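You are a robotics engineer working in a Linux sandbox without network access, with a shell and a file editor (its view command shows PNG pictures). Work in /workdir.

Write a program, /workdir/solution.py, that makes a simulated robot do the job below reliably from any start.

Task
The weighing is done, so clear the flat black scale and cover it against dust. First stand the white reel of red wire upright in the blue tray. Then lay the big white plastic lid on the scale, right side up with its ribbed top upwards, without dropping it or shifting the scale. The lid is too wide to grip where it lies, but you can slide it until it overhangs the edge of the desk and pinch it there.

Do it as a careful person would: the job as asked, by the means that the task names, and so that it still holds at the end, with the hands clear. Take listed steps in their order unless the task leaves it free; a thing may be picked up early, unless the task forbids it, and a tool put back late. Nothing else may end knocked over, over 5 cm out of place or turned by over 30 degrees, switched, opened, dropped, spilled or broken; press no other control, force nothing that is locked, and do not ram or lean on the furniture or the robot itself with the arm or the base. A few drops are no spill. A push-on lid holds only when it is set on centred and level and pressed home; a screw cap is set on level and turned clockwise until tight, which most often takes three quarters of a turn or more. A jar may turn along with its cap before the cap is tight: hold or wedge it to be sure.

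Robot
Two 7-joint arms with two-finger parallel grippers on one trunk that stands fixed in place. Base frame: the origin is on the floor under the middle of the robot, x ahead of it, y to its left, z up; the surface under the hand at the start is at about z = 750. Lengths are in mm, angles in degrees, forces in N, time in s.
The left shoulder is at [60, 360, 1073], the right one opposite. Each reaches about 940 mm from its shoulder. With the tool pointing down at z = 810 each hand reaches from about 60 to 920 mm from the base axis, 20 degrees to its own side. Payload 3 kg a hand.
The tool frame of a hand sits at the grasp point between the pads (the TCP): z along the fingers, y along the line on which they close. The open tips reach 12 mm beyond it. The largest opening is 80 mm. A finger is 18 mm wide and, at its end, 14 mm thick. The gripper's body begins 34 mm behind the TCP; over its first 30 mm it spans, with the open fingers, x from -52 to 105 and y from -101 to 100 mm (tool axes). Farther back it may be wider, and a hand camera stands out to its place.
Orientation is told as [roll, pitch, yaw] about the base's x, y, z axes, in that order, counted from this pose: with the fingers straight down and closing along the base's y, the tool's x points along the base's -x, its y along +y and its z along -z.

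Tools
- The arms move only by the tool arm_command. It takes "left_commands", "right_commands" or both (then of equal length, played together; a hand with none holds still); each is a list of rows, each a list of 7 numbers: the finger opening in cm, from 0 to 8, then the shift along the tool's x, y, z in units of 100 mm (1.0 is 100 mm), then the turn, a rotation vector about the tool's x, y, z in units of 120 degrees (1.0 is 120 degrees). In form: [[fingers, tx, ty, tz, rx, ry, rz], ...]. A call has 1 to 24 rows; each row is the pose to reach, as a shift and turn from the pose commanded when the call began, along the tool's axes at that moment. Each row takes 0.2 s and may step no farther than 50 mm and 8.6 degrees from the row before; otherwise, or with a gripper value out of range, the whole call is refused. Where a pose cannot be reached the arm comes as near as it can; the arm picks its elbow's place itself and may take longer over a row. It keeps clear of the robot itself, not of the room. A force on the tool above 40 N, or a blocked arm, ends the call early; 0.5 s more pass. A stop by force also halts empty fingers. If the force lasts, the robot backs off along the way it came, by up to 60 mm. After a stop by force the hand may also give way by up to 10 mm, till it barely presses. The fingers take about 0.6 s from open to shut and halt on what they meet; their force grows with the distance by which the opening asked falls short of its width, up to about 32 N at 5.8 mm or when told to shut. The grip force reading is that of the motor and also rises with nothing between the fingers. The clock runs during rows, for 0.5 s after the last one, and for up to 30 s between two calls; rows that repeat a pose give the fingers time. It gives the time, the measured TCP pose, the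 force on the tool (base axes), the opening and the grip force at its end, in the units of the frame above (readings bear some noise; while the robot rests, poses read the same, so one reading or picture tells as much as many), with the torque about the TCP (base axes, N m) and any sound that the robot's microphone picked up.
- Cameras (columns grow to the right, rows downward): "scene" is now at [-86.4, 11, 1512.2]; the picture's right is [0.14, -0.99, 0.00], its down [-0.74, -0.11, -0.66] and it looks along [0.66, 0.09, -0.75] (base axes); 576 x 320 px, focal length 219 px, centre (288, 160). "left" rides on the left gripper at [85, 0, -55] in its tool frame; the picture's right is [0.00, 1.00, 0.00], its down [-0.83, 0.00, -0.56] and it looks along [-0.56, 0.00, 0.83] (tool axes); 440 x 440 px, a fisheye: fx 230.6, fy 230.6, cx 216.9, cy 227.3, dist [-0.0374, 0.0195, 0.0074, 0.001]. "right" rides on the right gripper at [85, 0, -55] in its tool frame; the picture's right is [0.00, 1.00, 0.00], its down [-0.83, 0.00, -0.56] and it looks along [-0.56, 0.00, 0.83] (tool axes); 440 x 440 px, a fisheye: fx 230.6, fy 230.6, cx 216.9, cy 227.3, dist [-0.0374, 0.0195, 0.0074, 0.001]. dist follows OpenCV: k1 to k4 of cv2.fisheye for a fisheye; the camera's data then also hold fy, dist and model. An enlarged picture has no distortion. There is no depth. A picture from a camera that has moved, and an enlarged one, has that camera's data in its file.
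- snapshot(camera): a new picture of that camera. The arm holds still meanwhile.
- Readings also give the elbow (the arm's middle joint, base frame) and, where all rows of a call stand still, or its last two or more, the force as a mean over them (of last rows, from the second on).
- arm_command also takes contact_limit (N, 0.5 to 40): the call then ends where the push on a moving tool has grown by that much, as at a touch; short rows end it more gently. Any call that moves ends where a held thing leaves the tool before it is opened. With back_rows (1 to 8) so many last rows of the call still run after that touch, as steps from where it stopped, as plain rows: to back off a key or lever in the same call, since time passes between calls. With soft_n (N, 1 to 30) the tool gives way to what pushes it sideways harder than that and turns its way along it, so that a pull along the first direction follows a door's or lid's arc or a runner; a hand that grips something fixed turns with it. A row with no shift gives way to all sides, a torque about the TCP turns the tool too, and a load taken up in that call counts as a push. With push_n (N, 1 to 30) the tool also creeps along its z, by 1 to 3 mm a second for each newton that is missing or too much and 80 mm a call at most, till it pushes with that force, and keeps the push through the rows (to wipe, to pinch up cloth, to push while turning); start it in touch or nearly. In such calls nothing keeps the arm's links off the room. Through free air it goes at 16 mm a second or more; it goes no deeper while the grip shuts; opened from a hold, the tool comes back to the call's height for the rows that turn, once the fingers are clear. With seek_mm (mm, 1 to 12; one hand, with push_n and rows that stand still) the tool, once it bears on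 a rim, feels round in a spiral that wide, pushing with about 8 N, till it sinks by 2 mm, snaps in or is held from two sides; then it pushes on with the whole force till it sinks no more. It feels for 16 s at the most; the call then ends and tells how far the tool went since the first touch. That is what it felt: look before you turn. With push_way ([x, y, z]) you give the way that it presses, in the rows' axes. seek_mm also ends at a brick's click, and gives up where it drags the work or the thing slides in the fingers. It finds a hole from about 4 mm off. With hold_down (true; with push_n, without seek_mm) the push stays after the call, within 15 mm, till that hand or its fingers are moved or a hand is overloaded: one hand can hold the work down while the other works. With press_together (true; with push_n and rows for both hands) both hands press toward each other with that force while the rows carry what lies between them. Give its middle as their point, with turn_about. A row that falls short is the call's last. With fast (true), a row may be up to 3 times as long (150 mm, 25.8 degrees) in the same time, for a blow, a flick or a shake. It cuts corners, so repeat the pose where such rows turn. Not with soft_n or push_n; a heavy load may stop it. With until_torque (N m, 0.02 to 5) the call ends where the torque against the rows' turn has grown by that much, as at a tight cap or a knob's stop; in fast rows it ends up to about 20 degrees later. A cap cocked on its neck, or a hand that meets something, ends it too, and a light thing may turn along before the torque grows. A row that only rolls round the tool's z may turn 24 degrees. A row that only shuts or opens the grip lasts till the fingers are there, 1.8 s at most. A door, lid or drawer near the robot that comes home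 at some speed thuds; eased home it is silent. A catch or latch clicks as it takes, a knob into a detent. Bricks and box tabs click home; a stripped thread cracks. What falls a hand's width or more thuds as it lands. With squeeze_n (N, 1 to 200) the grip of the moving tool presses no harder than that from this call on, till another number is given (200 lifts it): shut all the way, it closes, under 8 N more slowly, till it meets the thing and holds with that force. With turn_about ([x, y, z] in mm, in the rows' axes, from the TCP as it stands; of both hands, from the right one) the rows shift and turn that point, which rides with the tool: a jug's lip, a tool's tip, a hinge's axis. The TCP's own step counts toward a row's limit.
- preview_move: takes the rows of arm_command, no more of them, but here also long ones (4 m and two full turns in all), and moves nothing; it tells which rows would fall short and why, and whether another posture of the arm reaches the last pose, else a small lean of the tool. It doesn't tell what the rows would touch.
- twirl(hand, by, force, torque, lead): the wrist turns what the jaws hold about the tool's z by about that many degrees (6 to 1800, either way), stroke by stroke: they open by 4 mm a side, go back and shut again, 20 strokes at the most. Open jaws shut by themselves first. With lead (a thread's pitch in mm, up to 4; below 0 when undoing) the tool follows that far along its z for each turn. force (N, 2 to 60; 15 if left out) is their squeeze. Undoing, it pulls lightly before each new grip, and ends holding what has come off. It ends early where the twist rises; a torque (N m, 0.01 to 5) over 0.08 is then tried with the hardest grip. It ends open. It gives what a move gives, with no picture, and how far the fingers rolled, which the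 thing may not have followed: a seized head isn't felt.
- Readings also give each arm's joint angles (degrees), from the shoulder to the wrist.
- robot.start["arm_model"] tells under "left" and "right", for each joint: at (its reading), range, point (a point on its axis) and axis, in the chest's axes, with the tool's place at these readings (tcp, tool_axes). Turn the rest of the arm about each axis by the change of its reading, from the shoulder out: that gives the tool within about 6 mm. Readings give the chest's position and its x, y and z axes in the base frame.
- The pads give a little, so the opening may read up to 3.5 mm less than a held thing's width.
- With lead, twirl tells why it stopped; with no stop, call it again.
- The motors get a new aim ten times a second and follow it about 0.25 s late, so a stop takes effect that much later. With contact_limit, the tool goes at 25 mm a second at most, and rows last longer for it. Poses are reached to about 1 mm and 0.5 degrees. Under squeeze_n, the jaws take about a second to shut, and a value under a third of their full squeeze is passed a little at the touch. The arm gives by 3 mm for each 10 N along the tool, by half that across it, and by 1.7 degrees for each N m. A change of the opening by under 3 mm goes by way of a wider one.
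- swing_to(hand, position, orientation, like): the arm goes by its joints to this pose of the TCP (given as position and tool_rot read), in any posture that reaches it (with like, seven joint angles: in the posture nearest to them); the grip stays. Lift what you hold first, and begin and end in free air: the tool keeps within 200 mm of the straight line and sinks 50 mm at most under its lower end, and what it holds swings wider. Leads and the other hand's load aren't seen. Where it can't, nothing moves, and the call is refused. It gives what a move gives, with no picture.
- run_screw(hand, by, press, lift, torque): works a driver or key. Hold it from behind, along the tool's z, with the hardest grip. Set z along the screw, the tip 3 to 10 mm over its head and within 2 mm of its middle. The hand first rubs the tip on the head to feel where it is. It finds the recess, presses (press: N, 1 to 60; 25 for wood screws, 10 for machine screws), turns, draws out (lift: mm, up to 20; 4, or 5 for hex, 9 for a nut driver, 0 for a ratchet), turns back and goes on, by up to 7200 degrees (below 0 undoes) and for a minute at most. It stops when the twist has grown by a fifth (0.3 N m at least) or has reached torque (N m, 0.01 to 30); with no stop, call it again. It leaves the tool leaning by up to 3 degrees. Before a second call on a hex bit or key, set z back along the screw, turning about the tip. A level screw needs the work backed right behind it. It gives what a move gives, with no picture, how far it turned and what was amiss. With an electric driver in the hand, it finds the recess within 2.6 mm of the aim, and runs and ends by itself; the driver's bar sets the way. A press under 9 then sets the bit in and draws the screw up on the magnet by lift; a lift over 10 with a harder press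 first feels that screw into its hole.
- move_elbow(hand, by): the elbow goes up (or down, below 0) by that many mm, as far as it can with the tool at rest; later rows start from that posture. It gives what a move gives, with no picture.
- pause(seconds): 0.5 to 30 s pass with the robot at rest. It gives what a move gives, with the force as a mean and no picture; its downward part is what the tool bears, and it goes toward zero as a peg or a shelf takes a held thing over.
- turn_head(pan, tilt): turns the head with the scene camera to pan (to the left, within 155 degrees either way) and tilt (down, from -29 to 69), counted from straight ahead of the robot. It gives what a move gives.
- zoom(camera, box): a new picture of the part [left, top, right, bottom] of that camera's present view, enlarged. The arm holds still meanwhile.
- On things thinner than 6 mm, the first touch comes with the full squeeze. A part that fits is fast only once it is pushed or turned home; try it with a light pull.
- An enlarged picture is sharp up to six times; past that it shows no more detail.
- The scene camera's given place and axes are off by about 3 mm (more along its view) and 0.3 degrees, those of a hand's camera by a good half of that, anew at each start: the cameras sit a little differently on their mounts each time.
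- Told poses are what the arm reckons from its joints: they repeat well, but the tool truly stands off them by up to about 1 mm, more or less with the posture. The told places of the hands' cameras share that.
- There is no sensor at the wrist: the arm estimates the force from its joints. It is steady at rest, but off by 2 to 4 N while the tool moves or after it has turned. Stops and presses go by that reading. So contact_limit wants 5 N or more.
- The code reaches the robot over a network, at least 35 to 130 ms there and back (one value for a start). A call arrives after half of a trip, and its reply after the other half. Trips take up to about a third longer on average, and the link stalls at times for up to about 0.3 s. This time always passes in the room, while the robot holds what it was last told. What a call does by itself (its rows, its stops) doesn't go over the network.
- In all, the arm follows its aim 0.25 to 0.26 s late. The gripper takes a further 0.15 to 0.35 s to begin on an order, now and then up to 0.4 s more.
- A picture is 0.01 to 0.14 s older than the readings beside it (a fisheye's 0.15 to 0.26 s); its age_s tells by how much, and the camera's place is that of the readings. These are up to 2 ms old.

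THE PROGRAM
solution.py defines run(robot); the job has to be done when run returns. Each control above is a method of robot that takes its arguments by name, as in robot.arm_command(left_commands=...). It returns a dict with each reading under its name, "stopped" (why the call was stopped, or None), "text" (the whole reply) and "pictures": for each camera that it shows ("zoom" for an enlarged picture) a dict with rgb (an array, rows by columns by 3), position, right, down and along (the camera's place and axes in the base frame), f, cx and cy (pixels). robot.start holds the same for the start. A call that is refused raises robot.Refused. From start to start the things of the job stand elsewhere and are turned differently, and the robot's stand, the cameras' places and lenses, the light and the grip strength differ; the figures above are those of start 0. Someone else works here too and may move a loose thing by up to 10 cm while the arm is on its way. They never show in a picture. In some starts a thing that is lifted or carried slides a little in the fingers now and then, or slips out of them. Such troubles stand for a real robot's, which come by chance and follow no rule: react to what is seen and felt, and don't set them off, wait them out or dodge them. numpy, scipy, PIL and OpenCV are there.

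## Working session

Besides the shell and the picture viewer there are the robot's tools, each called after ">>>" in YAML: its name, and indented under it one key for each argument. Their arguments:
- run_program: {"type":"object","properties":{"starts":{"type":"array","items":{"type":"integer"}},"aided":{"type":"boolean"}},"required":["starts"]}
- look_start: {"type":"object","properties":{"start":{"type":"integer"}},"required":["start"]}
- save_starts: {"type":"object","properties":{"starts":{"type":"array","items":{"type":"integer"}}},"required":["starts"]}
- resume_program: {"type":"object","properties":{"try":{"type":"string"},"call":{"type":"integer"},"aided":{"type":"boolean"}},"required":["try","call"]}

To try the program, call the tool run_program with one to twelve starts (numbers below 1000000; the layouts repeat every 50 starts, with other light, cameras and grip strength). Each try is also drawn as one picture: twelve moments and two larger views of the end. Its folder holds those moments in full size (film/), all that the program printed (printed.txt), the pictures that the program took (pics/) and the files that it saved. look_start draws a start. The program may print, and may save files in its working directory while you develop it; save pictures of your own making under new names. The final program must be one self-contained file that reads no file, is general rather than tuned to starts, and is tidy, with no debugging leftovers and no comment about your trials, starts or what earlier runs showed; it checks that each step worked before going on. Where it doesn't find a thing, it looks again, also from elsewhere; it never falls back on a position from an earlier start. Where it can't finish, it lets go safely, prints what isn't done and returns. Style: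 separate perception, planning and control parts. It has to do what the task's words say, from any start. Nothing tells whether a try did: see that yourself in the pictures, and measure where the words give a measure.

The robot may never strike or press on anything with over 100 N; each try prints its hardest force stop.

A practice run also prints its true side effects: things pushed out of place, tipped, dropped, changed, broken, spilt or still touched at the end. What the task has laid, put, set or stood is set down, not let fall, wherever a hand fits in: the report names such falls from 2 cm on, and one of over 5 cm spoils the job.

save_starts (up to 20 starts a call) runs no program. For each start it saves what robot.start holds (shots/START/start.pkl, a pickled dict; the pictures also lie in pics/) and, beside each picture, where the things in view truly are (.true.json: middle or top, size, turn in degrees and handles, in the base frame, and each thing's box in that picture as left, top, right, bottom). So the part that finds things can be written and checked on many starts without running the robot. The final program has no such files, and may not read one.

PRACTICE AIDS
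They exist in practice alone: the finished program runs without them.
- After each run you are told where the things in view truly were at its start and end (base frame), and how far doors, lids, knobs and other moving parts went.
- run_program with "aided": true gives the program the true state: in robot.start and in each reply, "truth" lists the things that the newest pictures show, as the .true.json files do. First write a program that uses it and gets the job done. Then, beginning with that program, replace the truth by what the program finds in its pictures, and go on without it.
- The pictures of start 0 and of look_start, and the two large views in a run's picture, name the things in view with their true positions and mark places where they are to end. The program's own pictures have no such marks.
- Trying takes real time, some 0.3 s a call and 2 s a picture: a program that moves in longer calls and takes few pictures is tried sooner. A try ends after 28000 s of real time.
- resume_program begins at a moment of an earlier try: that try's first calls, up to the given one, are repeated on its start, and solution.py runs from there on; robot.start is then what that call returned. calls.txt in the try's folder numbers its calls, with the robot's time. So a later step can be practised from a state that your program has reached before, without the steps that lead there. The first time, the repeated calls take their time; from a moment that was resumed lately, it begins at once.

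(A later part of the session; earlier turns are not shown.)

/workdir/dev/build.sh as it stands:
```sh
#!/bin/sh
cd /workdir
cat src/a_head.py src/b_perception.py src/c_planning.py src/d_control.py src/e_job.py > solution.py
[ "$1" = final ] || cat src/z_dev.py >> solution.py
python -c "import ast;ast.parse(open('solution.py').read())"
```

```bash
cd /workdir; cat src/c_planning.py src/d_control.py
```

```text
# =============================================================================
# Planning
# =============================================================================

SHOULDERS = {"left": np.array([60.0, 360.0, 1073.0]), "right": np.array([60.0, -360.0, 1073.0])}
FINGERS_DOWN = np.diag([-1.0, 1.0, -1.0])
DOWNWARD_REACH = 765.0  # from a shoulder, level, with the fingers down at the desk
NEAREST_REACH = 330.0
VANTAGE_REACH = 730.0
LEANING_REACH = 895.0
OPEN, SHUT = 80.0, 0.0
TIP = 12.0              # from the TCP to the finger tips
FINGER_HALF_WIDTH = 9.0

TRAY_FLOOR = 2.0
REEL_GRIP_HEIGHT = 29.0     # of the TCP: the pads are on the wire, under the upper flange
REEL_GRIP_SETBACK = 6.0     # of the TCP from the reel's axis, so that the palm clears it
REEL_CARRY_Z = DESK_Z + 42  # of the reel's foot
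REEL_LEAN = 35.0            # puts the hand camera straight above the reel

HOLD_HEIGHT = 20.0    # of the TCP above the desk, with the fingers beside the lid
LANDING_PLAY = 11.0   # between the fingers and the lid while they come down beside it
ELBOW_ROOM = np.array([30.0, -45.0, 0.0])  # from the pinch's spot to where the lid can turn

OVERHANG = 46.0       # of the lid beyond the desk's edge, for the pinch
PINCH_LEAST_X = 327.0  # of the TCP: any nearer, and the wrist meets the robot's body
PINCH_DEPTH = 21.0    # of the TCP behind the lid's edge: the skirt hooks behind the pad
PINCH_HEIGHT = 20.0   # of the TCP above the lid's foot
PINCH_PITCH = 11.0    # the flattest that the hand can lie at the height of the desk
HOOK_PITCH = 35.0     # steep enough for the lower finger to pass the lid's edge
LID_CARRY_Z = DESK_Z + 32  # of the lid's lowest point, well above the tare button
RELEASE_SETBACK = 15.0     # of the TCP from the desk's edge, so that the lower finger can sink
TARE_RELIEF = 26.0     # the lid ends this far off the button's end, or its weight would press it
SLIDING_RELIEF = 42.0  # and keeps this far off while it is laid and pushed in over the button


def down_hand(point, yaw=0.0):
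    return Pose(np.array(point, float), about_z(yaw) @ FINGERS_DOWN)


def within(reach, hand, point):
    """The point, drawn in level towards the hand's shoulder until it is within reach of it."""
    excess = max(level_distance(point, SHOULDERS[hand]) - reach, 0)
    return point - excess * heading(bearing(point - SHOULDERS[hand]))


def vantage(hand, point):
    """A pose from which the hand's camera looks down on point and all round it."""
    above = np.array([max(point[0] + 20, 430), point[1], DESK_Z + 330])
    return down_hand(within(VANTAGE_REACH, hand, above))


def parked(hand):
    return down_hand([450, 1.5 * SHOULDERS[hand][1], DESK_Z + 350])


def leaning_hand(point, standoff=0.0):
    """The right hand, leaning away from its shoulder, standoff short of point."""
    out, lean = heading(bearing(point - SHOULDERS["right"])), np.radians(REEL_LEAN)
    z = np.sin(lean) * out - np.cos(lean) * UP
    x = np.cos(lean) * out + np.sin(lean) * UP
    return Pose(point - standoff * z, np.column_stack([x, np.cross(z, x), z]))


def reel_grip(foot):
    """Where the TCP is to be to grip a reel that stands at foot."""
    out = heading(bearing(foot - SHOULDERS["right"]))
    return foot + REEL_GRIP_HEIGHT * UP - REEL_GRIP_SETBACK * out


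def pinching_hand(point, yaw, pitch):
    """The right hand pointing along yaw and pitch below level, one finger above the other."""
    z = np.cos(np.radians(pitch)) * heading(yaw) - np.sin(np.radians(pitch)) * UP
    x = heading(yaw + 90)
    return Pose(np.array(point, float), np.column_stack([x, np.cross(z, x), z]))


def joints_like(posture, point):
    """Rough joint angles of the right arm that tell its three postures apart."""
    out = bearing(point - SHOULDERS["right"])
    return {"down": [out, 10, 0, 120, 0, 50, out],
            "leaning": [out, 30, 0, 110, 0, 70, -180],
            "pinching": [76, 15, 0, 143, -100, 70, -112]}[posture]


def stands_in(reel, tray):
    inside = TRAY.distance(tray, reel.position) < -(REEL.corner - 4)
    return inside and reel.position[2] < DESK_Z + TRAY_FLOOR + 10


def reel_spot(tray):
    """Where the reel is to hang before it is set down: over the tray's middle, or as near."""
    middle = tray.at_height(REEL_CARRY_Z).position
    return middle + np.clip(within(LEANING_REACH, "right", middle) - middle, -14, 14)


def reel_route(start, end, lid):
    """The corner of a way from start to end that keeps the reel from passing over the lid."""
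    aside = heading(bearing(end - start) + 90)
    aside *= np.sign(aside @ (start - lid.position))
    for bulge in (0, 30, 60, 90):
        corner = (start + end) / 2 + bulge * aside
        way = np.vstack([np.linspace(start, corner, 10), np.linspace(corner, end, 10)])
        if LID.distance(lid, way).min() > REEL.corner + 10:
            break
    return corner


def squared(lid, edge):
    """The same lid, with its own x along the side that is to face the robot."""
    turn = edge.yaw + 90 - lid.yaw
    return Pose(lid.position, lid.rotation @ about_z(turn - wrap(turn, 180)))


def skew(lid, other):
    return wrap(other.yaw - lid.yaw, 180)


def gap(lid, shape, pose):
    """The level distance between the lid and another thing; below 0 where they overlap."""
    return float(LID.distance(lid, shape.rim(pose)).min())


def in_line(lid, spot, margin):
    """Whether the lid overhangs the desk's edge as far and as squarely as it would at spot."""
    return abs(spot.to_local(lid.position)[1]) < margin and abs(skew(lid, spot)) < margin / 2


def pinch_spot(scale, edge):
    """Where the lid is slid to: beside the scale, with a long side beyond the desk's edge."""
    aside = SCALE.extent(scale, edge.rotation[:, 1]) + 25 + LID.length / 2
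    middle = edge.to_base([LID.width / 2 - OVERHANG, edge.to_local(scale.position)[1] - aside, 0])
    middle[0] = max(middle[0], PINCH_LEAST_X + 2 - PINCH_DEPTH + LID.width / 2)
    return Pose.level(*middle, edge.yaw + 90)


def cover_spot(scale, relief=SLIDING_RELIEF):
    """Where the lid lies over the scale, shifted by relief away from the tare button's end."""
    return Pose.level(*scale.to_base([-relief, 0, 0])[:2], DESK_Z, scale.yaw)


def covers(lid, scale):
    return LID.distance(lid, SCALE.rim(scale)).max() < -4 and lid.tilt < 2.5


def lid_track(lid, end, scale, tray):
    """Small steps of the lid from where it lies to end, bent away from the scale and the tray."""
    turn = np.linalg.norm(lid.turn_to(end))
    count = int(max(level_distance(lid.position, end.position) / 7, turn / 2)) + 1
    track = [lid]
    for share in np.arange(1, count + 1) / count:
        pose = lid.towards(end, share)
        for shape, place, away in ((SCALE, scale, heading(-90)), (TRAY, tray, heading(180))):
            room = min(15, gap(lid, shape, place), gap(end, shape, place)) - 1
            while gap(pose, shape, place) < room:
                pose = pose.shifted(away)
        track.append(pose)
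    return track


@dataclass(frozen=True)
class Hold:
    """Hands that point down beside the lid: open ones astride corners, or a shut one anywhere."""
    seats: dict  # for each hand, a point of the lid's outline and its normal, in the lid's frame
    opening: float

    def poses(self, lid, play=0.0):
        """The hands' poses, play short of touching the lid."""
        radius = np.sqrt((LID.corner + play) ** 2 - (self.opening / 2) ** 2) + FINGER_HALF_WIDTH
        poses = {}
        for hand, (point, out) in self.seats.items():
            place = lid.to_base(point + (radius - LID.corner) * out + HOLD_HEIGHT * UP)
            poses[hand] = down_hand(place, lid.yaw + bearing(out))
        return poses

    def fits(self, lid, scale, tray, play=0.0):
        """Whether the hands reach the lid, with their fingers clear of the scale and the tray."""
        hands = self.poses(lid, play)
        fingers = np.vstack([pose.to_base(np.outer((-1, 1), [0, self.opening / 2 + 7, 0]))
                             for pose in hands.values()])
        reaches = [level_distance(hands[hand].position, SHOULDERS[hand]) for hand in hands]
        crossed = len(hands) == 2 and hands["left"].position[1] < hands["right"].position[1] + 130
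        return (NEAREST_REACH < min(reaches) and max(reaches) < DOWNWARD_REACH and not crossed
                and SCALE.distance(scale, fingers).min() > 16
                and TRAY.distance(tray, fingers).min() > 16)

    def workable(self, track, scale, tray):
        """As much of the track as the hands can land on, follow and leave."""
        if not self.fits(track[0], scale, tray, LANDING_PLAY):
            return []
        track = list(takewhile(lambda pose: self.fits(pose, scale, tray), track))
        while track and not self.fits(track[-1], scale, tray, LANDING_PLAY):
            track.pop()
        return track

    def paths(self, track):
        """For each hand: where it lands, how it takes the lid along the track, where it leaves."""
        stages = [self.poses(track[0], LANDING_PLAY), *map(self.poses, track),
                  self.poses(track[-1], LANDING_PLAY)]
        paths = {}
        for hand in self.seats:
            path = [stage[hand] for stage in stages]
            middle = path[len(path) // 2]
            if middle.rotation[:, 0] @ (middle.position - SHOULDERS[hand]) > 0:
                path = [pose.turned(about_z(180), pose.position) for pose in path]
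            paths[hand] = path
        return paths


def way_left(lid, spot):
    """How far the lid still has to be slid and turned."""
    return level_distance(lid.position, spot.position) + 3.5 * abs(skew(lid, spot))


def plan_shove(lid, spot, scale, tray):
    """A hold and a track by which two hands bring the lid much nearer to spot, or None."""
    turn = skew(lid, spot)
    turns = (turn, turn - 180 * np.sign(turn)) if abs(turn) > 60 else (turn,)
    tracks = [lid_track(lid, Pose.level(*end, lid.yaw + turn), scale, tray)
              for turn, end in product(turns, (spot.position, spot.position + ELBOW_ROOM))]
    best, least = None, max(way_left(lid, spot) - 40, way_left(lid, spot) / 2)
    for signs, whole in product(CORNER_SIGNS, tracks):
        out = signs / np.sqrt(2)
        corner = signs * LID.core + LID.corner * out
        hold = Hold({"left": (corner, out), "right": (-corner, -out)}, OPEN)
        track = hold.workable(whole, scale, tray)
        if track and way_left(track[-1], spot) < least:
            best, least = (hold, track), way_left(track[-1], spot)
    return best


def plan_push(lid, spot, scale, tray):
    """A hold and a track by which one hand pushes the lid to where two can take it, or None."""
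    def safe(pose):
        """Whether the lid is no nearer to the things round it, or to falling, than it may be."""
        return (all(gap(pose, shape, place) > min(15, gap(lid, shape, place)) - 1
                    for shape, place in ((SCALE, scale), (TRAY, tray)))
                and pose.position[0] > spot.position[0] - 20
                and pose.position[1] > min(lid.position[1], spot.position[1] - 120))

    def inward(seat):
        return -heading(lid.yaw + bearing(seat[0]))

    seats = [(point, out) for point, out in zip(*LID.outline(25.0))
             if heading(bearing(point)) @ out > np.cos(np.radians(25))]
    seats.sort(key=lambda seat: inward(seat) @ (lid.position - spot.position - 2 * ELBOW_ROOM))
    for length, seat, hand in product((28, 49, 77), seats, SHOULDERS):
        hold = Hold({hand: seat}, SHUT)
        track = [lid.shifted(way * inward(seat)) for way in range(0, length + 1, 7)]
        if (len(hold.workable(track, scale, tray)) == len(track) and all(map(safe, track))
                and all(plan_shove(pose, spot, scale, tray) for pose in track[-2:])):
            return hold, track
    return None


def plan_drag(lid, spot, scale, tray):
    """From where to where the right hand, pressed on the lid, draws it a little towards room."""
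    hand = down_hand(lid.position + [40, 30, 0])
    track = lid_track(lid, Pose(spot.position + ELBOW_ROOM, lid.rotation), scale, tray)
    return hand, hand.carried(lid, track[:6][-1])


def resting(lid):
    """The lid at the height at which its lowest point is on the desk."""
    return lid.shifted(UP * (DESK_Z - LID.rim(lid)[:, 2].min()))


def plan_pinch(lid, edge, goal):
    """The point and the yaw of the pinch.

    The fingers point at the lid's middle, from far enough to the right that the wrist
    will clear the left arm's foot at the goal.
    """
    lid = squared(resting(lid), edge)
    slant = np.arcsin(np.clip((goal.position[1] - 185) / 350, 0, 0.3))
    inward = LID.width / 2 - PINCH_DEPTH
    point = lid.to_base([-inward * np.tan(slant), inward, PINCH_HEIGHT])
    point[0] = max(point[0], PINCH_LEAST_X)
    return point, lid.yaw - 90 + np.degrees(slant)


def hook_pose(point, yaw, lid, edge):
    """The open hand, steep, with its lower finger just outside the lid's edge near point."""
    lid = squared(lid, edge)
    along = lid.to_local(point)[0]
    outside = lid.to_base([along, LID.width / 2 - 2, 0])
    return pinching_hand([*outside[:2], point[2]], yaw, HOOK_PITCH)


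def plan_release(hand, lid, goal, edge):
    """The point and the yaw at which the hand lets the held lid down.

    That is as near the goal as the hand gets with its lower finger clear of the desk.
    """
    yaw = bearing(hand.rotation[:, 2]) + skew(lid, goal)
    point = hand.carried(squared(lid, edge), squared(goal, edge)).position
    too_far = max(edge.to_local(point)[0] + RELEASE_SETBACK, 0)
    return point - too_far * edge.rotation[:, 0], yaw


def carrying_hand(point, yaw):
    """The hand that holds the lid at point, as flat as the arm can lay it at that height."""
    pitch = np.interp(point[2] - DESK_Z, (30, 37, 50, 65, 81), (PINCH_PITCH, 9, 7, 4, 1))
    return pinching_hand(point, yaw, pitch)


def plan_lowering(point, yaw, lead):
    """Hand poses that set the lid's far side down, lead beyond its place, then its near side."""
    return [carrying_hand([point[0] + share * lead, point[1], DESK_Z + height], yaw)
            for share, height in ((1.0, 65), (0.7, 50), (0.3, 37), (0.0, 30))
            if DESK_Z + height < point[2]]


def plan_nudge(lid, goal, yaw):
    """From where to where the open fingers push the lid along yaw, so that it ends at goal."""
    frame = Pose.level(*goal.position, yaw)
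    behind, aside, _ = frame.to_local(lid.position)
    correction = np.clip(aside, 0.25 * behind, -0.25 * behind)
    touching = LID.extent(goal, heading(yaw)) + FINGER_HALF_WIDTH + 1
    start = frame.to_base([behind - touching - 15, aside, TIP + 6])
    end = frame.to_base([-touching, aside - correction, TIP + 6])
    return down_hand(start, yaw), down_hand(end, yaw)


# =============================================================================
# Control
# =============================================================================

ROWS_PER_CALL = 24


class Setback(Exception):
    """A step did not work out; it may on another attempt."""


class Arms:
    """Moves both hands by poses in the base frame, and takes pictures."""

    def __init__(self, robot):
        self.robot = robot
        self.reading = robot.start
        self.aim = {hand: self.pose(hand) for hand in SHOULDERS}
        self.opening = {hand: OPEN for hand in SHOULDERS}
        self.posture = "down"  # of the right arm

    def pose(self, hand):
        turn = Rotation.from_euler("xyz", self.reading[hand + "_tool_rot"], degrees=True)
        return Pose(np.array(self.reading[hand + "_position"], float),
                    turn.as_matrix() @ FINGERS_DOWN)

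    def width(self, hand):
        return self.reading[hand + "_width"]

    def look(self, camera):
        picture = self.robot.snapshot(camera=camera)["pictures"][camera]
        return View(picture, self.width(camera) if camera in SHOULDERS else None)

    def _row(self, hand, pose):
        aim = self.aim[hand]
        shift, turn = aim.to_local(pose.position) / 100, aim.turn_to(pose) / 120
        return [float(value) for value in (self.opening[hand] / 10, *shift, *turn)]

    def _send(self, rows, ends, **options):
        """Runs one call. Gives why it stopped early, or None."""
        try:
            self.reading = self.robot.arm_command(
                **{hand + "_commands": rows[hand] for hand in rows}, **options)
        except self.robot.Refused as refusal:
            raise Setback(f"a move was refused: {refusal}") from refusal
        short = "out of reach" in self.reading["text"]
        stopped = self.reading["stopped"]
        self.aim.update({hand: self.pose(hand) for hand in ends} if short or stopped else ends)
        miss = max(np.linalg.norm(self.aim[hand].position - ends[hand].position) for hand in ends)
        if short and not stopped and miss > 4:
            raise Setback("a hand fell short of its pose")
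        return stopped

    def _run(self, paths, **options):
        for first in range(0, len(next(iter(paths.values()))), ROWS_PER_CALL):
            part = {hand: path[first:first + ROWS_PER_CALL] for hand, path in paths.items()}
            rows = {hand: [self._row(hand, pose) for pose in path] for hand, path in part.items()}
            stopped = self._send(rows, {hand: path[-1] for hand, path in part.items()}, **options)
            if stopped:
                return stopped
        return None

    def _straight(self, goals, step, turn):
        count = max(max(np.linalg.norm(goal.position - self.aim[hand].position) / step,
                        np.linalg.norm(self.aim[hand].turn_to(goal)) / turn, 1)
                    for hand, goal in goals.items())
        shares = np.arange(1, np.ceil(count) + 1) / np.ceil(count)
        return {hand: [self.aim[hand].towards(goal, share) for share in shares]
                for hand, goal in goals.items()}

    def follow(self, paths, settle=0, **options):
        """Takes the hands through their poses together, a row for each."""
        stopped = self._run({hand: path + path[-1:] * settle for hand, path in paths.items()},
                            **options)
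        if stopped:
            raise Setback(stopped)

    def move(self, step=35, turn=6, settle=1, **goals):
        """Takes the named hands straight to their poses."""
        self.follow(self._straight(goals, step, turn), settle)

    def feel(self, force, step=2, **goals):
        """Moves the named hands slowly. Tells whether one met something on the way."""
        return bool(self._run(self._straight(goals, step, 2), contact_limit=force))

    def grip(self, hand, opening, settle=2, **options):
        self.opening[hand] = opening
        self.follow({hand: [self.aim[hand]]}, settle, **options)

    def ease_open(self, hand, opening):
        """Opens slowly, so that what rests on a finger sinks with it."""
        for width in np.arange(self.width(hand) + 4, opening, 4):
            self.grip(hand, width, settle=0)

    def reach(self, posture, pose):
        """Takes the right hand to a pose in free air, in the named posture of its arm."""
        if posture == self.posture:
            self.move(right=pose)
            return
        angles = Rotation.from_matrix(pose.rotation @ FINGERS_DOWN).as_euler("xyz", degrees=True)
        try:
            self.reading = self.robot.swing_to(
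                hand="right", position=pose.position.tolist(), orientation=angles.tolist(),
                like=joints_like(posture, pose.position))
        except self.robot.Refused as refusal:
            raise Setback(f"a swing was refused: {refusal}") from refusal
        self.aim["right"] = self.pose("right")
        if self.reading["stopped"]:
            raise Setback(self.reading["stopped"])
        self.posture = posture

    def rise(self, z):
        """Takes each hand that is lower than z straight up to it."""
        goals = {hand: aim.at_height(z) for hand, aim in self.aim.items()
                 if aim.position[2] < z - 1}
        if goals:
            self.move(step=25, settle=0, **goals)
```

```bash
cd /workdir; cat src/e_job.py; cat src/z_dev.py
```

```text
# =============================================================================
# The job
# =============================================================================

CLEAR_Z = DESK_Z + 150  # a TCP at this height passes over everything that is handled
REEL_WIDTHS = (40, 70)  # what the fingers read with the reel between them
LID_WIDTHS = (3, 28)
ATTEMPTS = 5


class Job:
    def __init__(self, robot):
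        self.robot = robot
        self.arms = Arms(robot)
        self.scale = self.tray = self.lid = self.reel = self.edge = None
        self.held = None   # the shape that the right hand's fingers are round
        self.alarm = None  # where the lid was to be when it last seemed to have been moved

    def clear_hands(self):
        """Takes the empty hands up, to open wide as they next move."""
        self.arms.rise(CLEAR_Z)
        self.arms.opening.update(left=OPEN, right=OPEN)

    # ----- Looking -----------------------------------------------------------

    def survey(self):
        """Finds the scale, the tray and the lid anywhere on the desk."""
        found = {}
        middle = Pose.level(650, 0, DESK_Z)

        def search(view):
            for shape in (SCALE, LID, TRAY):
                pose = found.get(shape) or locate(view, shape, middle, 480)
                if pose:
                    found[shape] = pose

        self.clear_hands()
        for x, left, right in ((500, 220, -200), (660, 300, -80), (560, 60, -340)):
            self.arms.move(left=vantage("left", [x, left]), right=vantage("right", [x, right]))
            search(self.arms.look("right"))
            search(self.arms.look("left"))
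            if len(found) == 3:
                break
        else:
            self.arms.move(left=parked("left"), right=parked("right"))
            self.robot.turn_head(pan=0, tilt=50)
            search(self.arms.look("scene"))
        for shape in (SCALE, LID, TRAY):
            if shape not in found:
                raise Setback(f"the {shape.name} was not found")
        self.scale, self.lid, self.tray = (found[shape].at_height(DESK_Z)
                                           for shape in (SCALE, LID, TRAY))

    def views_over(self, hand, point):
        """Pictures from above point and, if more are asked for, from round about."""
        for shift in ((0, 0, 0), (-60, 50, 0), (60, -50, 0), (-60, -90, 0)):
            self.arms.move(**{hand: vantage(hand, point + shift)})
            yield self.arms.look(hand)

    def find_lid(self, hand, guess=None):
        guess = guess or self.lid
        for view in self.views_over(hand, guess.position):
            lid = locate(view, LID, guess, 250)
            if lid:
                self.lid = lid
                return lid
        raise Setback("the lid was not found")

    def measure_scale(self):
        """Measures the bare scale and the desk's edge before it."""
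        for view in self.views_over("left", self.scale.position):
            scale = locate(view.without(LID, self.lid), SCALE, self.scale, 200)
            edge = scale and locate_desk_edge(view, scale)
            if edge:
                self.scale, self.edge = facing_display(view, scale).at_height(DESK_Z), edge
                return
        raise Setback("the scale and the desk's edge were not found")

    def find_lid_and_scale(self):
        lid = self.find_lid("right")
        if self.edge is None or gap(lid, SCALE, self.scale) > 0:
            self.measure_scale()

    def find_reel(self, guess):
        """Looks for the reel round a guessed pose, with the right hand leaning over it."""
        for standoff, shift in ((140, (0, 0, 0)), (220, (0, 0, 0)), (200, (-60, -70, 0))):
            grip = reel_grip(guess.position + shift)
            self.arms.reach("leaning", leaning_hand(grip, standoff))
            view = self.arms.look("right")
            for z in (guess.position[2], DESK_Z, DESK_Z + SCALE.height):
                reel = locate(view, REEL, guess.at_height(z), standoff + 40)
                if reel:
                    self.reel = reel
                    return reel
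        raise Setback("the reel was not found standing")

    # ----- The reel ----------------------------------------------------------

    def stand_reel_in_tray(self):
        self.arms.move(left=parked("left"))
        if self.reel_stands_in_tray():
            return
        self.pick_reel()
        self.carry_reel()
        self.set_reel_down()
        if not self.reel_stands_in_tray():
            raise Setback("the reel does not stand in the tray")

    def reel_stands_in_tray(self):
        reel = self.find_reel(self.reel or self.scale.shifted(SCALE.height * UP))
        if level_distance(reel.position, self.tray.position) < 200:
            view = self.arms.look("right").without(REEL, reel)
            tray = locate(view, TRAY, self.tray, 150, least_seen=0.4)
            self.tray = (tray or self.tray).at_height(DESK_Z)
        return stands_in(reel, self.tray)

    def pick_reel(self):
        """Closes in on the reel, looking again at each stage, and grips it."""
        arms = self.arms
        arms.grip("right", OPEN, settle=0)
        for _ in range(ATTEMPTS):
            aimed = self.reel
            before = leaning_hand(reel_grip(aimed.position), 65)
            arms.move(right=before)
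            self.reel = locate(arms.look("right"), REEL, aimed, 130) or self.find_reel(aimed)
            if level_distance(self.reel.position, aimed.position) > 8:
                continue
            if self.straddle_reel():
                break
            arms.move(right=before, step=15)
        else:
            raise Setback("the fingers did not get round the reel")
        self.held = REEL
        arms.grip("right", SHUT, squeeze_n=200)
        self.check_hold(REEL_WIDTHS)

    def straddle_reel(self):
        """Brings the open fingers down beside the reel. Tells whether it is between them."""
        arms, foot = self.arms, self.reel.position
        if arms.feel(right=leaning_hand(reel_grip(foot)), force=12, step=5):
            height = arms.aim["right"].position[2] + 4 - foot[2]
            if height > REEL.height + 4:
                return False
            # A finger has met something low next to the reel, so take it by its upper flange.
            arms.move(right=leaning_hand(foot + height * UP), step=5)
        seen = locate(arms.look("right"), REEL, self.reel, 40, least_seen=0.3)
        return seen is not None and level_distance(seen.position, foot) < 6

    def check_hold(self, widths):
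        if not widths[0] < self.arms.width("right") < widths[1]:
            self.arms.grip("right", SHUT)
        if not widths[0] < self.arms.width("right") < widths[1]:
            raise Setback(f"the {self.held.name} is not in the fingers")

    def move_reel(self, position, step):
        """Takes the held reel's foot to position, then looks at how it hangs."""
        arms = self.arms
        before = arms.aim["right"]
        grip = before.position + position - self.reel.position
        try:
            arms.move(right=leaning_hand(grip), step=step)
        finally:
            self.reel = self.reel.carried(before, arms.aim["right"])
        self.check_hold(REEL_WIDTHS)
        view = arms.look("right")
        self.reel = locate(view, REEL, self.reel, 30, least_seen=0.3) or self.reel
        return view

    def carry_reel(self):
        """Carries the reel low until it hangs over the middle of the tray."""
        self.move_reel(self.reel.at_height(REEL_CARRY_Z).position, step=10)
        start = self.reel.at_height(REEL_CARRY_Z).position
        self.move_reel(reel_route(start, reel_spot(self.tray), self.lid), step=25)
        for _ in range(ATTEMPTS):
            view = self.move_reel(reel_spot(self.tray), step=25)
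            tray = locate(view.without(REEL, self.reel), TRAY, self.tray, 150, least_seen=0.3)
            self.tray = (tray or self.find_tray()).at_height(DESK_Z)
            if tray and level_distance(self.reel.position, reel_spot(tray)) < 6:
                return
        raise Setback("the reel did not get over the tray")

    def find_tray(self):
        """Draws the held reel back from where the tray was, and looks for the tray."""
        for back in ((-110, 0, 0), (-130, 90, 0)):
            view = self.move_reel(reel_spot(self.tray) + back, step=25)
            tray = locate(view.without(REEL, self.reel), TRAY, self.tray, 200, least_seen=0.3)
            if tray:
                return tray
        raise Setback("the tray was not found")

    def set_reel_down(self):
        """Lowers the reel until it stands, lets go and draws back."""
        arms = self.arms
        before = arms.aim["right"]
        for _ in range(2):
            lowest = arms.aim["right"].at_height(DESK_Z + REEL_GRIP_HEIGHT - 6)
            holding = arms.width("right") > REEL_WIDTHS[0]
            if not holding or arms.feel(right=lowest, force=5):
                break
        self.reel = self.reel.carried(before, arms.aim["right"]).at_height(DESK_Z)
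        arms.grip("right", OPEN)
        self.held = None
        arms.move(right=leaning_hand(arms.aim["right"].position, 110), step=20)

    # ----- The lid -----------------------------------------------------------

    def cover_scale(self):
        self.point_right_hand_down()
        self.find_lid_and_scale()
        if not covers(self.lid, self.scale):
            self.slide_lid_out()
            self.pinch_lid()
            self.carry_lid()
            self.lay_lid_down()
        self.centre_lid()

    def point_right_hand_down(self):
        arms = self.arms
        arms.move(left=parked("left"))
        if arms.posture != "down":
            x, y, _ = arms.aim["right"].position
            over = np.array([np.clip(x, 400, 650), np.clip(y, -200, 100), CLEAR_Z + 50])
            arms.move(right=Pose(over, arms.aim["right"].rotation) if arms.posture == "leaning"
                      else pinching_hand([350, 60, CLEAR_Z], 0, 25))
            arms.reach("down", down_hand(over))

    def slide_lid_out(self):
        """Slides the lid until a long side overhangs the desk's edge beside the scale."""
        stuck = False
        for margin in (4, 7, 7, 7, 8, 8, 9, 9):
            lid, spot = self.lid.flat(), pinch_spot(self.scale, self.edge)
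            if gap(lid, SCALE, self.scale) < -10:
                if in_line(lid, spot, 22):
                    return
                raise Setback("the lid lies on part of the scale and cannot be pinched there")
            if in_line(lid, spot, margin) and -14 < lid.position[1] - spot.position[1] < 30:
                return
            scene = (lid, spot, self.scale, self.tray)
            plan = self.lid.tilt < 2.5 and (not stuck and plan_shove(*scene) or plan_push(*scene))
            if plan:
                self.shove_lid(*plan)
            else:
                self.drag_lid(*plan_drag(*scene))
            self.clear_hands()
            self.arms.move(left=vantage("left", self.scale.position))
            self.find_lid_and_scale()
            stuck = not stuck and way_left(lid, self.lid) < 6
        raise Setback("the lid did not slide to the desk's edge")

    def shove_lid(self, hold, track):
        """Sets the hold's hands down beside the lid and slides it along the track."""
        arms, paths = self.arms, hold.paths(track)
        landings = {hand: path[0] for hand, path in paths.items()}
        arms.opening.update(dict.fromkeys(paths, hold.opening))
        arms.move(**{hand: landings[hand].at_height(CLEAR_Z) if hand in paths else parked(hand)
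                     for hand in SHOULDERS})
        arms.move(**{hand: pose.shifted(35 * UP) for hand, pose in landings.items()}, step=25)
        if self.lid_has_moved() or arms.feel(**landings, force=8, step=5) or self.lid_has_moved():
            return
        arms.move(**{hand: path[1] for hand, path in paths.items()}, step=4, settle=0)
        leader = next(iter(paths))
        try:
            arms.follow({hand: path[2:-1] for hand, path in paths.items()}, settle=2)
        finally:
            self.lid = self.lid.carried(paths[leader][1], arms.aim[leader])
        arms.move(**{hand: path[-1] for hand, path in paths.items()}, step=5, settle=0)

    def drag_lid(self, start, end):
        """Presses the right hand's finger tips on the lid and draws it along."""
        arms = self.arms
        top = DESK_Z + LID.height + TIP
        arms.move(right=start.at_height(CLEAR_Z), left=vantage("left", self.scale.position))
        arms.move(right=start.at_height(top + 28), step=25)
        if arms.feel(right=start.at_height(top - 12), force=5) and not self.lid_has_moved():
            pressing = arms.pose("right").position[2] - 3.2
            arms.move(right=start.at_height(pressing))
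            arms.feel(right=end.at_height(pressing), force=20, step=3)

    def lid_has_moved(self):
        """Checks, with both hands' cameras, whether somebody has moved the lid meanwhile.

        Where a look from above has shown an alarm to be false, it is not raised again.
        """
        if self.alarm and level_distance(self.alarm.position, self.lid.position) < 5:
            return False
        views = [self.arms.look(hand) for hand in SHOULDERS]
        fit = fit_outline(views, LID, self.lid.flat(), SLIDING)
        moved = fit.support < 0.45 or level_distance(fit.pose.position, self.lid.position) > 14
        self.alarm = self.lid if moved else None
        return moved

    def pinch_lid(self):
        """Hooks the lower finger under the lid's overhanging side and grips."""
        arms = self.arms
        arms.move(left=parked("left"))
        arms.move(right=down_hand([450, -100, CLEAR_Z + 50]))
        arms.reach("pinching", pinching_hand([340, 40, CLEAR_Z], 0, 15))
        point, yaw = plan_pinch(self.find_lid("left"), self.edge, cover_spot(self.scale))
        arms.move(right=hook_pose(point, yaw, self.lid, self.edge).shifted(70 * UP))
        lid = self.find_lid("left")
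        margin = 22 if gap(lid, SCALE, self.scale) < 0 else 11
        if not in_line(lid, pinch_spot(self.scale, self.edge), margin):
            raise Setback("the lid no longer overhangs as the pinch needs")
        point, yaw = plan_pinch(lid, self.edge, cover_spot(self.scale))
        hook = hook_pose(point, yaw, lid, self.edge)
        arms.move(right=hook.shifted(70 * UP), settle=0)
        if arms.feel(right=hook, force=12, step=5):
            raise Setback("the finger met something beside the lid")
        self.held = LID
        arms.move(right=pinching_hand(point, yaw, PINCH_PITCH), step=5, turn=4)
        arms.grip("right", SHUT, settle=1, squeeze_n=7)
        arms.grip("right", SHUT, squeeze_n=200)
        self.check_hold(LID_WIDTHS)

    def move_lid(self, *poses, step, turn=2):
        """Moves the hand that holds the lid."""
        arms = self.arms
        before = arms.aim["right"]
        try:
            for pose in poses:
                arms.move(right=pose, step=step, turn=turn)
        finally:
            after = arms.aim["right"]
            turned = about_z(bearing(after.rotation[:, 2]) - bearing(before.rotation[:, 2]))
            self.lid = self.lid.turned(turned, before.position)
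            self.lid = self.lid.shifted(after.position - before.position)
        self.check_hold(LID_WIDTHS)

    def carry_lid(self):
        """Lifts the lid just clear of the scale and carries it there, along the desk's edge."""
        arms = self.arms
        hand = arms.aim["right"]
        yaw = bearing(hand.rotation[:, 2])
        self.move_lid(*(carrying_hand(hand.at_height(DESK_Z + height).position, yaw)
                        for height in (50, 76)), step=8)
        goal = cover_spot(self.scale)
        for _ in range(2 * ATTEMPTS):
            lid, hand = self.find_lid("left"), arms.aim["right"]
            if lid.tilt > 12:
                raise Setback("the lid hangs too steeply in the fingers")
            sag = LID_CARRY_Z - LID.rim(lid)[:, 2].min()
            point, yaw = plan_release(hand, lid, goal, self.edge)
            way = (point - hand.position) * [1, 1, 0]
            if np.linalg.norm(way) < 4 and abs(skew(lid, goal)) < 1.5:
                return
            if abs(sag) > 5:
                # Raising the hand also flattens it, which lifts the far side as much again.
                self.move_lid(carrying_hand(hand.position + 0.6 * sag * UP,
                                            bearing(hand.rotation[:, 2])), step=8)
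            else:
                self.move_lid(carrying_hand(hand.position + way, yaw), step=18)
        raise Setback("the lid did not get over the scale")

    def lay_lid_down(self, lead=10):
        """Sets the lid's far side on the desk, lets the near side sink, and unhooks."""
        arms = self.arms
        hand = arms.aim["right"]
        yaw = bearing(hand.rotation[:, 2])
        if arms.width("right") < LID_WIDTHS[1]:
            self.move_lid(*plan_lowering(hand.position, yaw, lead), step=4, turn=1)
            arms.ease_open("right", 48)
        arms.grip("right", OPEN)
        hand = arms.aim["right"]
        lid = self.find_lid("left", self.lid.flat())
        point = hand.at_height(min(hand.position[2], DESK_Z + PINCH_HEIGHT + 4)).position
        hook = hook_pose(point, yaw, lid, self.edge)
        arms.move(right=hook, step=5, turn=4)
        self.held = None
        arms.move(right=hook.at_height(DESK_Z + 110), step=15)

    def centre_lid(self):
        """Pushes the laid lid in from the desk's edge, then along the scale towards its middle."""
        self.point_right_hand_down()
        self.find_lid("right")
        goal = cover_spot(self.scale)
        self.nudge_lid(goal, squared(goal, self.edge).yaw - 90)
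        self.nudge_lid(cover_spot(self.scale, TARE_RELIEF), self.scale.yaw)
        if not covers(self.lid, self.scale):
            raise Setback("the lid does not cover the scale")

    def nudge_lid(self, goal, yaw):
        """Pushes the lid along yaw to goal, slowly: a brisk slide would trip the tare button."""
        arms = self.arms
        for _ in range(2):
            start, end = plan_nudge(self.lid, goal, yaw)
            if ((goal.position - self.lid.position) @ heading(yaw) < 8
                    or level_distance(start.position, SHOULDERS["right"]) > DOWNWARD_REACH):
                return
            arms.move(right=start.at_height(CLEAR_Z))
            arms.move(right=start.shifted(35 * UP), step=25)
            if not arms.feel(right=start, force=12, step=5):
                arms.feel(right=end, force=12, step=0.7)
                arms.move(right=arms.aim["right"].shifted(-14 * heading(yaw)), step=5, settle=0)
            self.clear_hands()
            self.find_lid("right", goal)

    # ----- The whole ---------------------------------------------------------

    def let_go(self):
        """Sets down what is held and takes both hands up."""
        for _ in range(2):
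            try:
                if self.held is REEL:
                    self.set_reel_down()
                elif self.held is LID and self.arms.width("right") > LID_WIDTHS[0]:
                    self.lay_lid_down(lead=0)
                self.held = None
                self.clear_hands()
                return True
            except Setback as setback:
                print(f"While letting go: {setback}.")
        return False

    def attempt(self, step):
        """Does a step, beginning it afresh after a setback. Tells whether it got done."""
        for _ in range(ATTEMPTS):
            try:
                step()
                return True
            except Setback as setback:
                print(f"Setback: {setback}.")
                if not self.let_go():
                    break
        return False


def run(robot):
    job = Job(robot)
    steps = (("find the scale, the tray and the lid", job.survey),
             ("stand the reel in the tray", job.stand_reel_in_tray),
             ("lay the lid on the scale", job.cover_scale),
             ("see that the reel still stands in the tray", job.stand_reel_in_tray))
    for done, (_, step) in enumerate(steps):
        if not job.attempt(step):
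            print("Not done: " + "; ".join(words for words, _ in steps[done:]) + ".")
            return
    print("Done: the reel stands in the tray and the lid covers the scale.")


# ---- development only
_run = run
_LOG = []
_TRUTH = {}
def _log(*a): _LOG.append(' '.join(str(x) for x in a))
class _Proxy:
    def __init__(s, r): s._r = r; s.start = r.start; s.Refused = r.Refused; s.n = 0
    def __getattr__(s, name):
        f = getattr(s._r, name)
        def g(**kw):
            import inspect
            who = [fr.function for fr in inspect.stack()[1:9] if fr.function not in ('_send','_run','follow','g','attempt','<genexpr>')][:3]
            try: rep = f(**kw)
            except s.Refused as e:
                _log('REFUSED', name, who, e); print('REFUSED', name, who, str(e)[:150]); raise
            s.n += 1
            for t in rep.get('truth') or []:
                o = _TRUTH.get(t['name'])
                if o and t['name'] in ('parts scale', 'blue board tray') and 'centre' in t and (level_distance(o['centre'], t['centre']) > 1.5 or abs(wrap(o['yaw'] - t['yaw'], 180)) > 1.5): print('!', s.n, t['name'], 'moved', o['centre'], t['centre'], t['yaw'], who)
                if 'centre' in t: _TRUTH[t['name']] = t
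            if 'left_position' in rep and name != 'snapshot':
                hs = [h for h in ('left','right') if h+'_commands' in kw or kw.get('hand')==h]
                extra = [l for l in rep['text'].split('\n') if 'reach' in l or 'heard' in l]
                line = '%d t%.0f %s ' % (s.n, rep['time'], '<'.join(who)) + ' | '.join('%s %s w%.1f g%.0f F%s q%s' % (h[0], rep[h+'_position'], rep[h+'_width'], rep[h+'_gripper_force'], rep[h+'_wrist_force'], [int(v) for v in rep[h+'_joint angles']]) for h in hs)
                line += ' %s %s' % (rep['stopped'] or '', ' '.join(extra))
                _log(line)
                if extra or (rep['stopped'] and ('contact_limit' not in kw or '40 N' in rep['stopped'] or 'left' in rep['stopped'].replace('left hand',''))): print('!', s.n, '<'.join(who), (rep['stopped'] or '')[:110], ' '.join(extra)[:160])
            else: _log(s.n, name, kw.get('camera',''), '<'.join(who))
            return rep
        return g
_NAMES = {'lid':'box lid','scale':'parts scale','tray':'blue board tray','reel':'red wire reel'}
_locate = locate
def locate(view, shape, guess, radius, least_seen=0.6):
    p = _locate(view, shape, guess, radius, least_seen); T = _TRUTH.get(_NAMES[shape.name])
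    f = p and fit_outline([view], shape, p)
    _log('    ', shape.name, p and (p.position.round(1).tolist(), round(p.yaw,1), 'tilt %.1f seen %.2f sup %.2f spr %.2f' % (p.tilt, f.seen, f.support, f.spread)), T and ('TRUE', T['centre'], T['yaw'], T['tilt'], T['foot_top_z']) or '')
    return p
_edge = locate_desk_edge
def locate_desk_edge(view, scale):
    e = _edge(view, scale); _log('     edge', e and (e.position.round(1).tolist(), round(e.yaw,2))); return e
_fit = fit_outline
def fit_outline(views, shape, pose, slack=None):
    f = _fit(views, shape, pose, slack)
    if len(views) > 1: _log('     touchfit', (f.pose.position-pose.position).round(1), 'seen %.2f sup %.2f spr %.2f' % (f.seen, f.support, f.spread))
    return f
def run(robot):
    try: _run(_Proxy(robot))
    finally: open('log.txt','w').write('\n'.join(_LOG)+'\n')
```

```bash
cd /workdir; dev/build.sh; tail -5 solution.py; awk 'length>100' src/[a-e]*.py | head
```

```text
    if len(views) > 1: _log('     touchfit', (f.pose.position-pose.position).round(1), 'seen %.2f sup %.2f spr %.2f' % (f.seen, f.support, f.spread))
    return f
def run(robot):
    try: _run(_Proxy(robot))
    finally: open('log.txt','w').write('\n'.join(_LOG)+'\n')
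```

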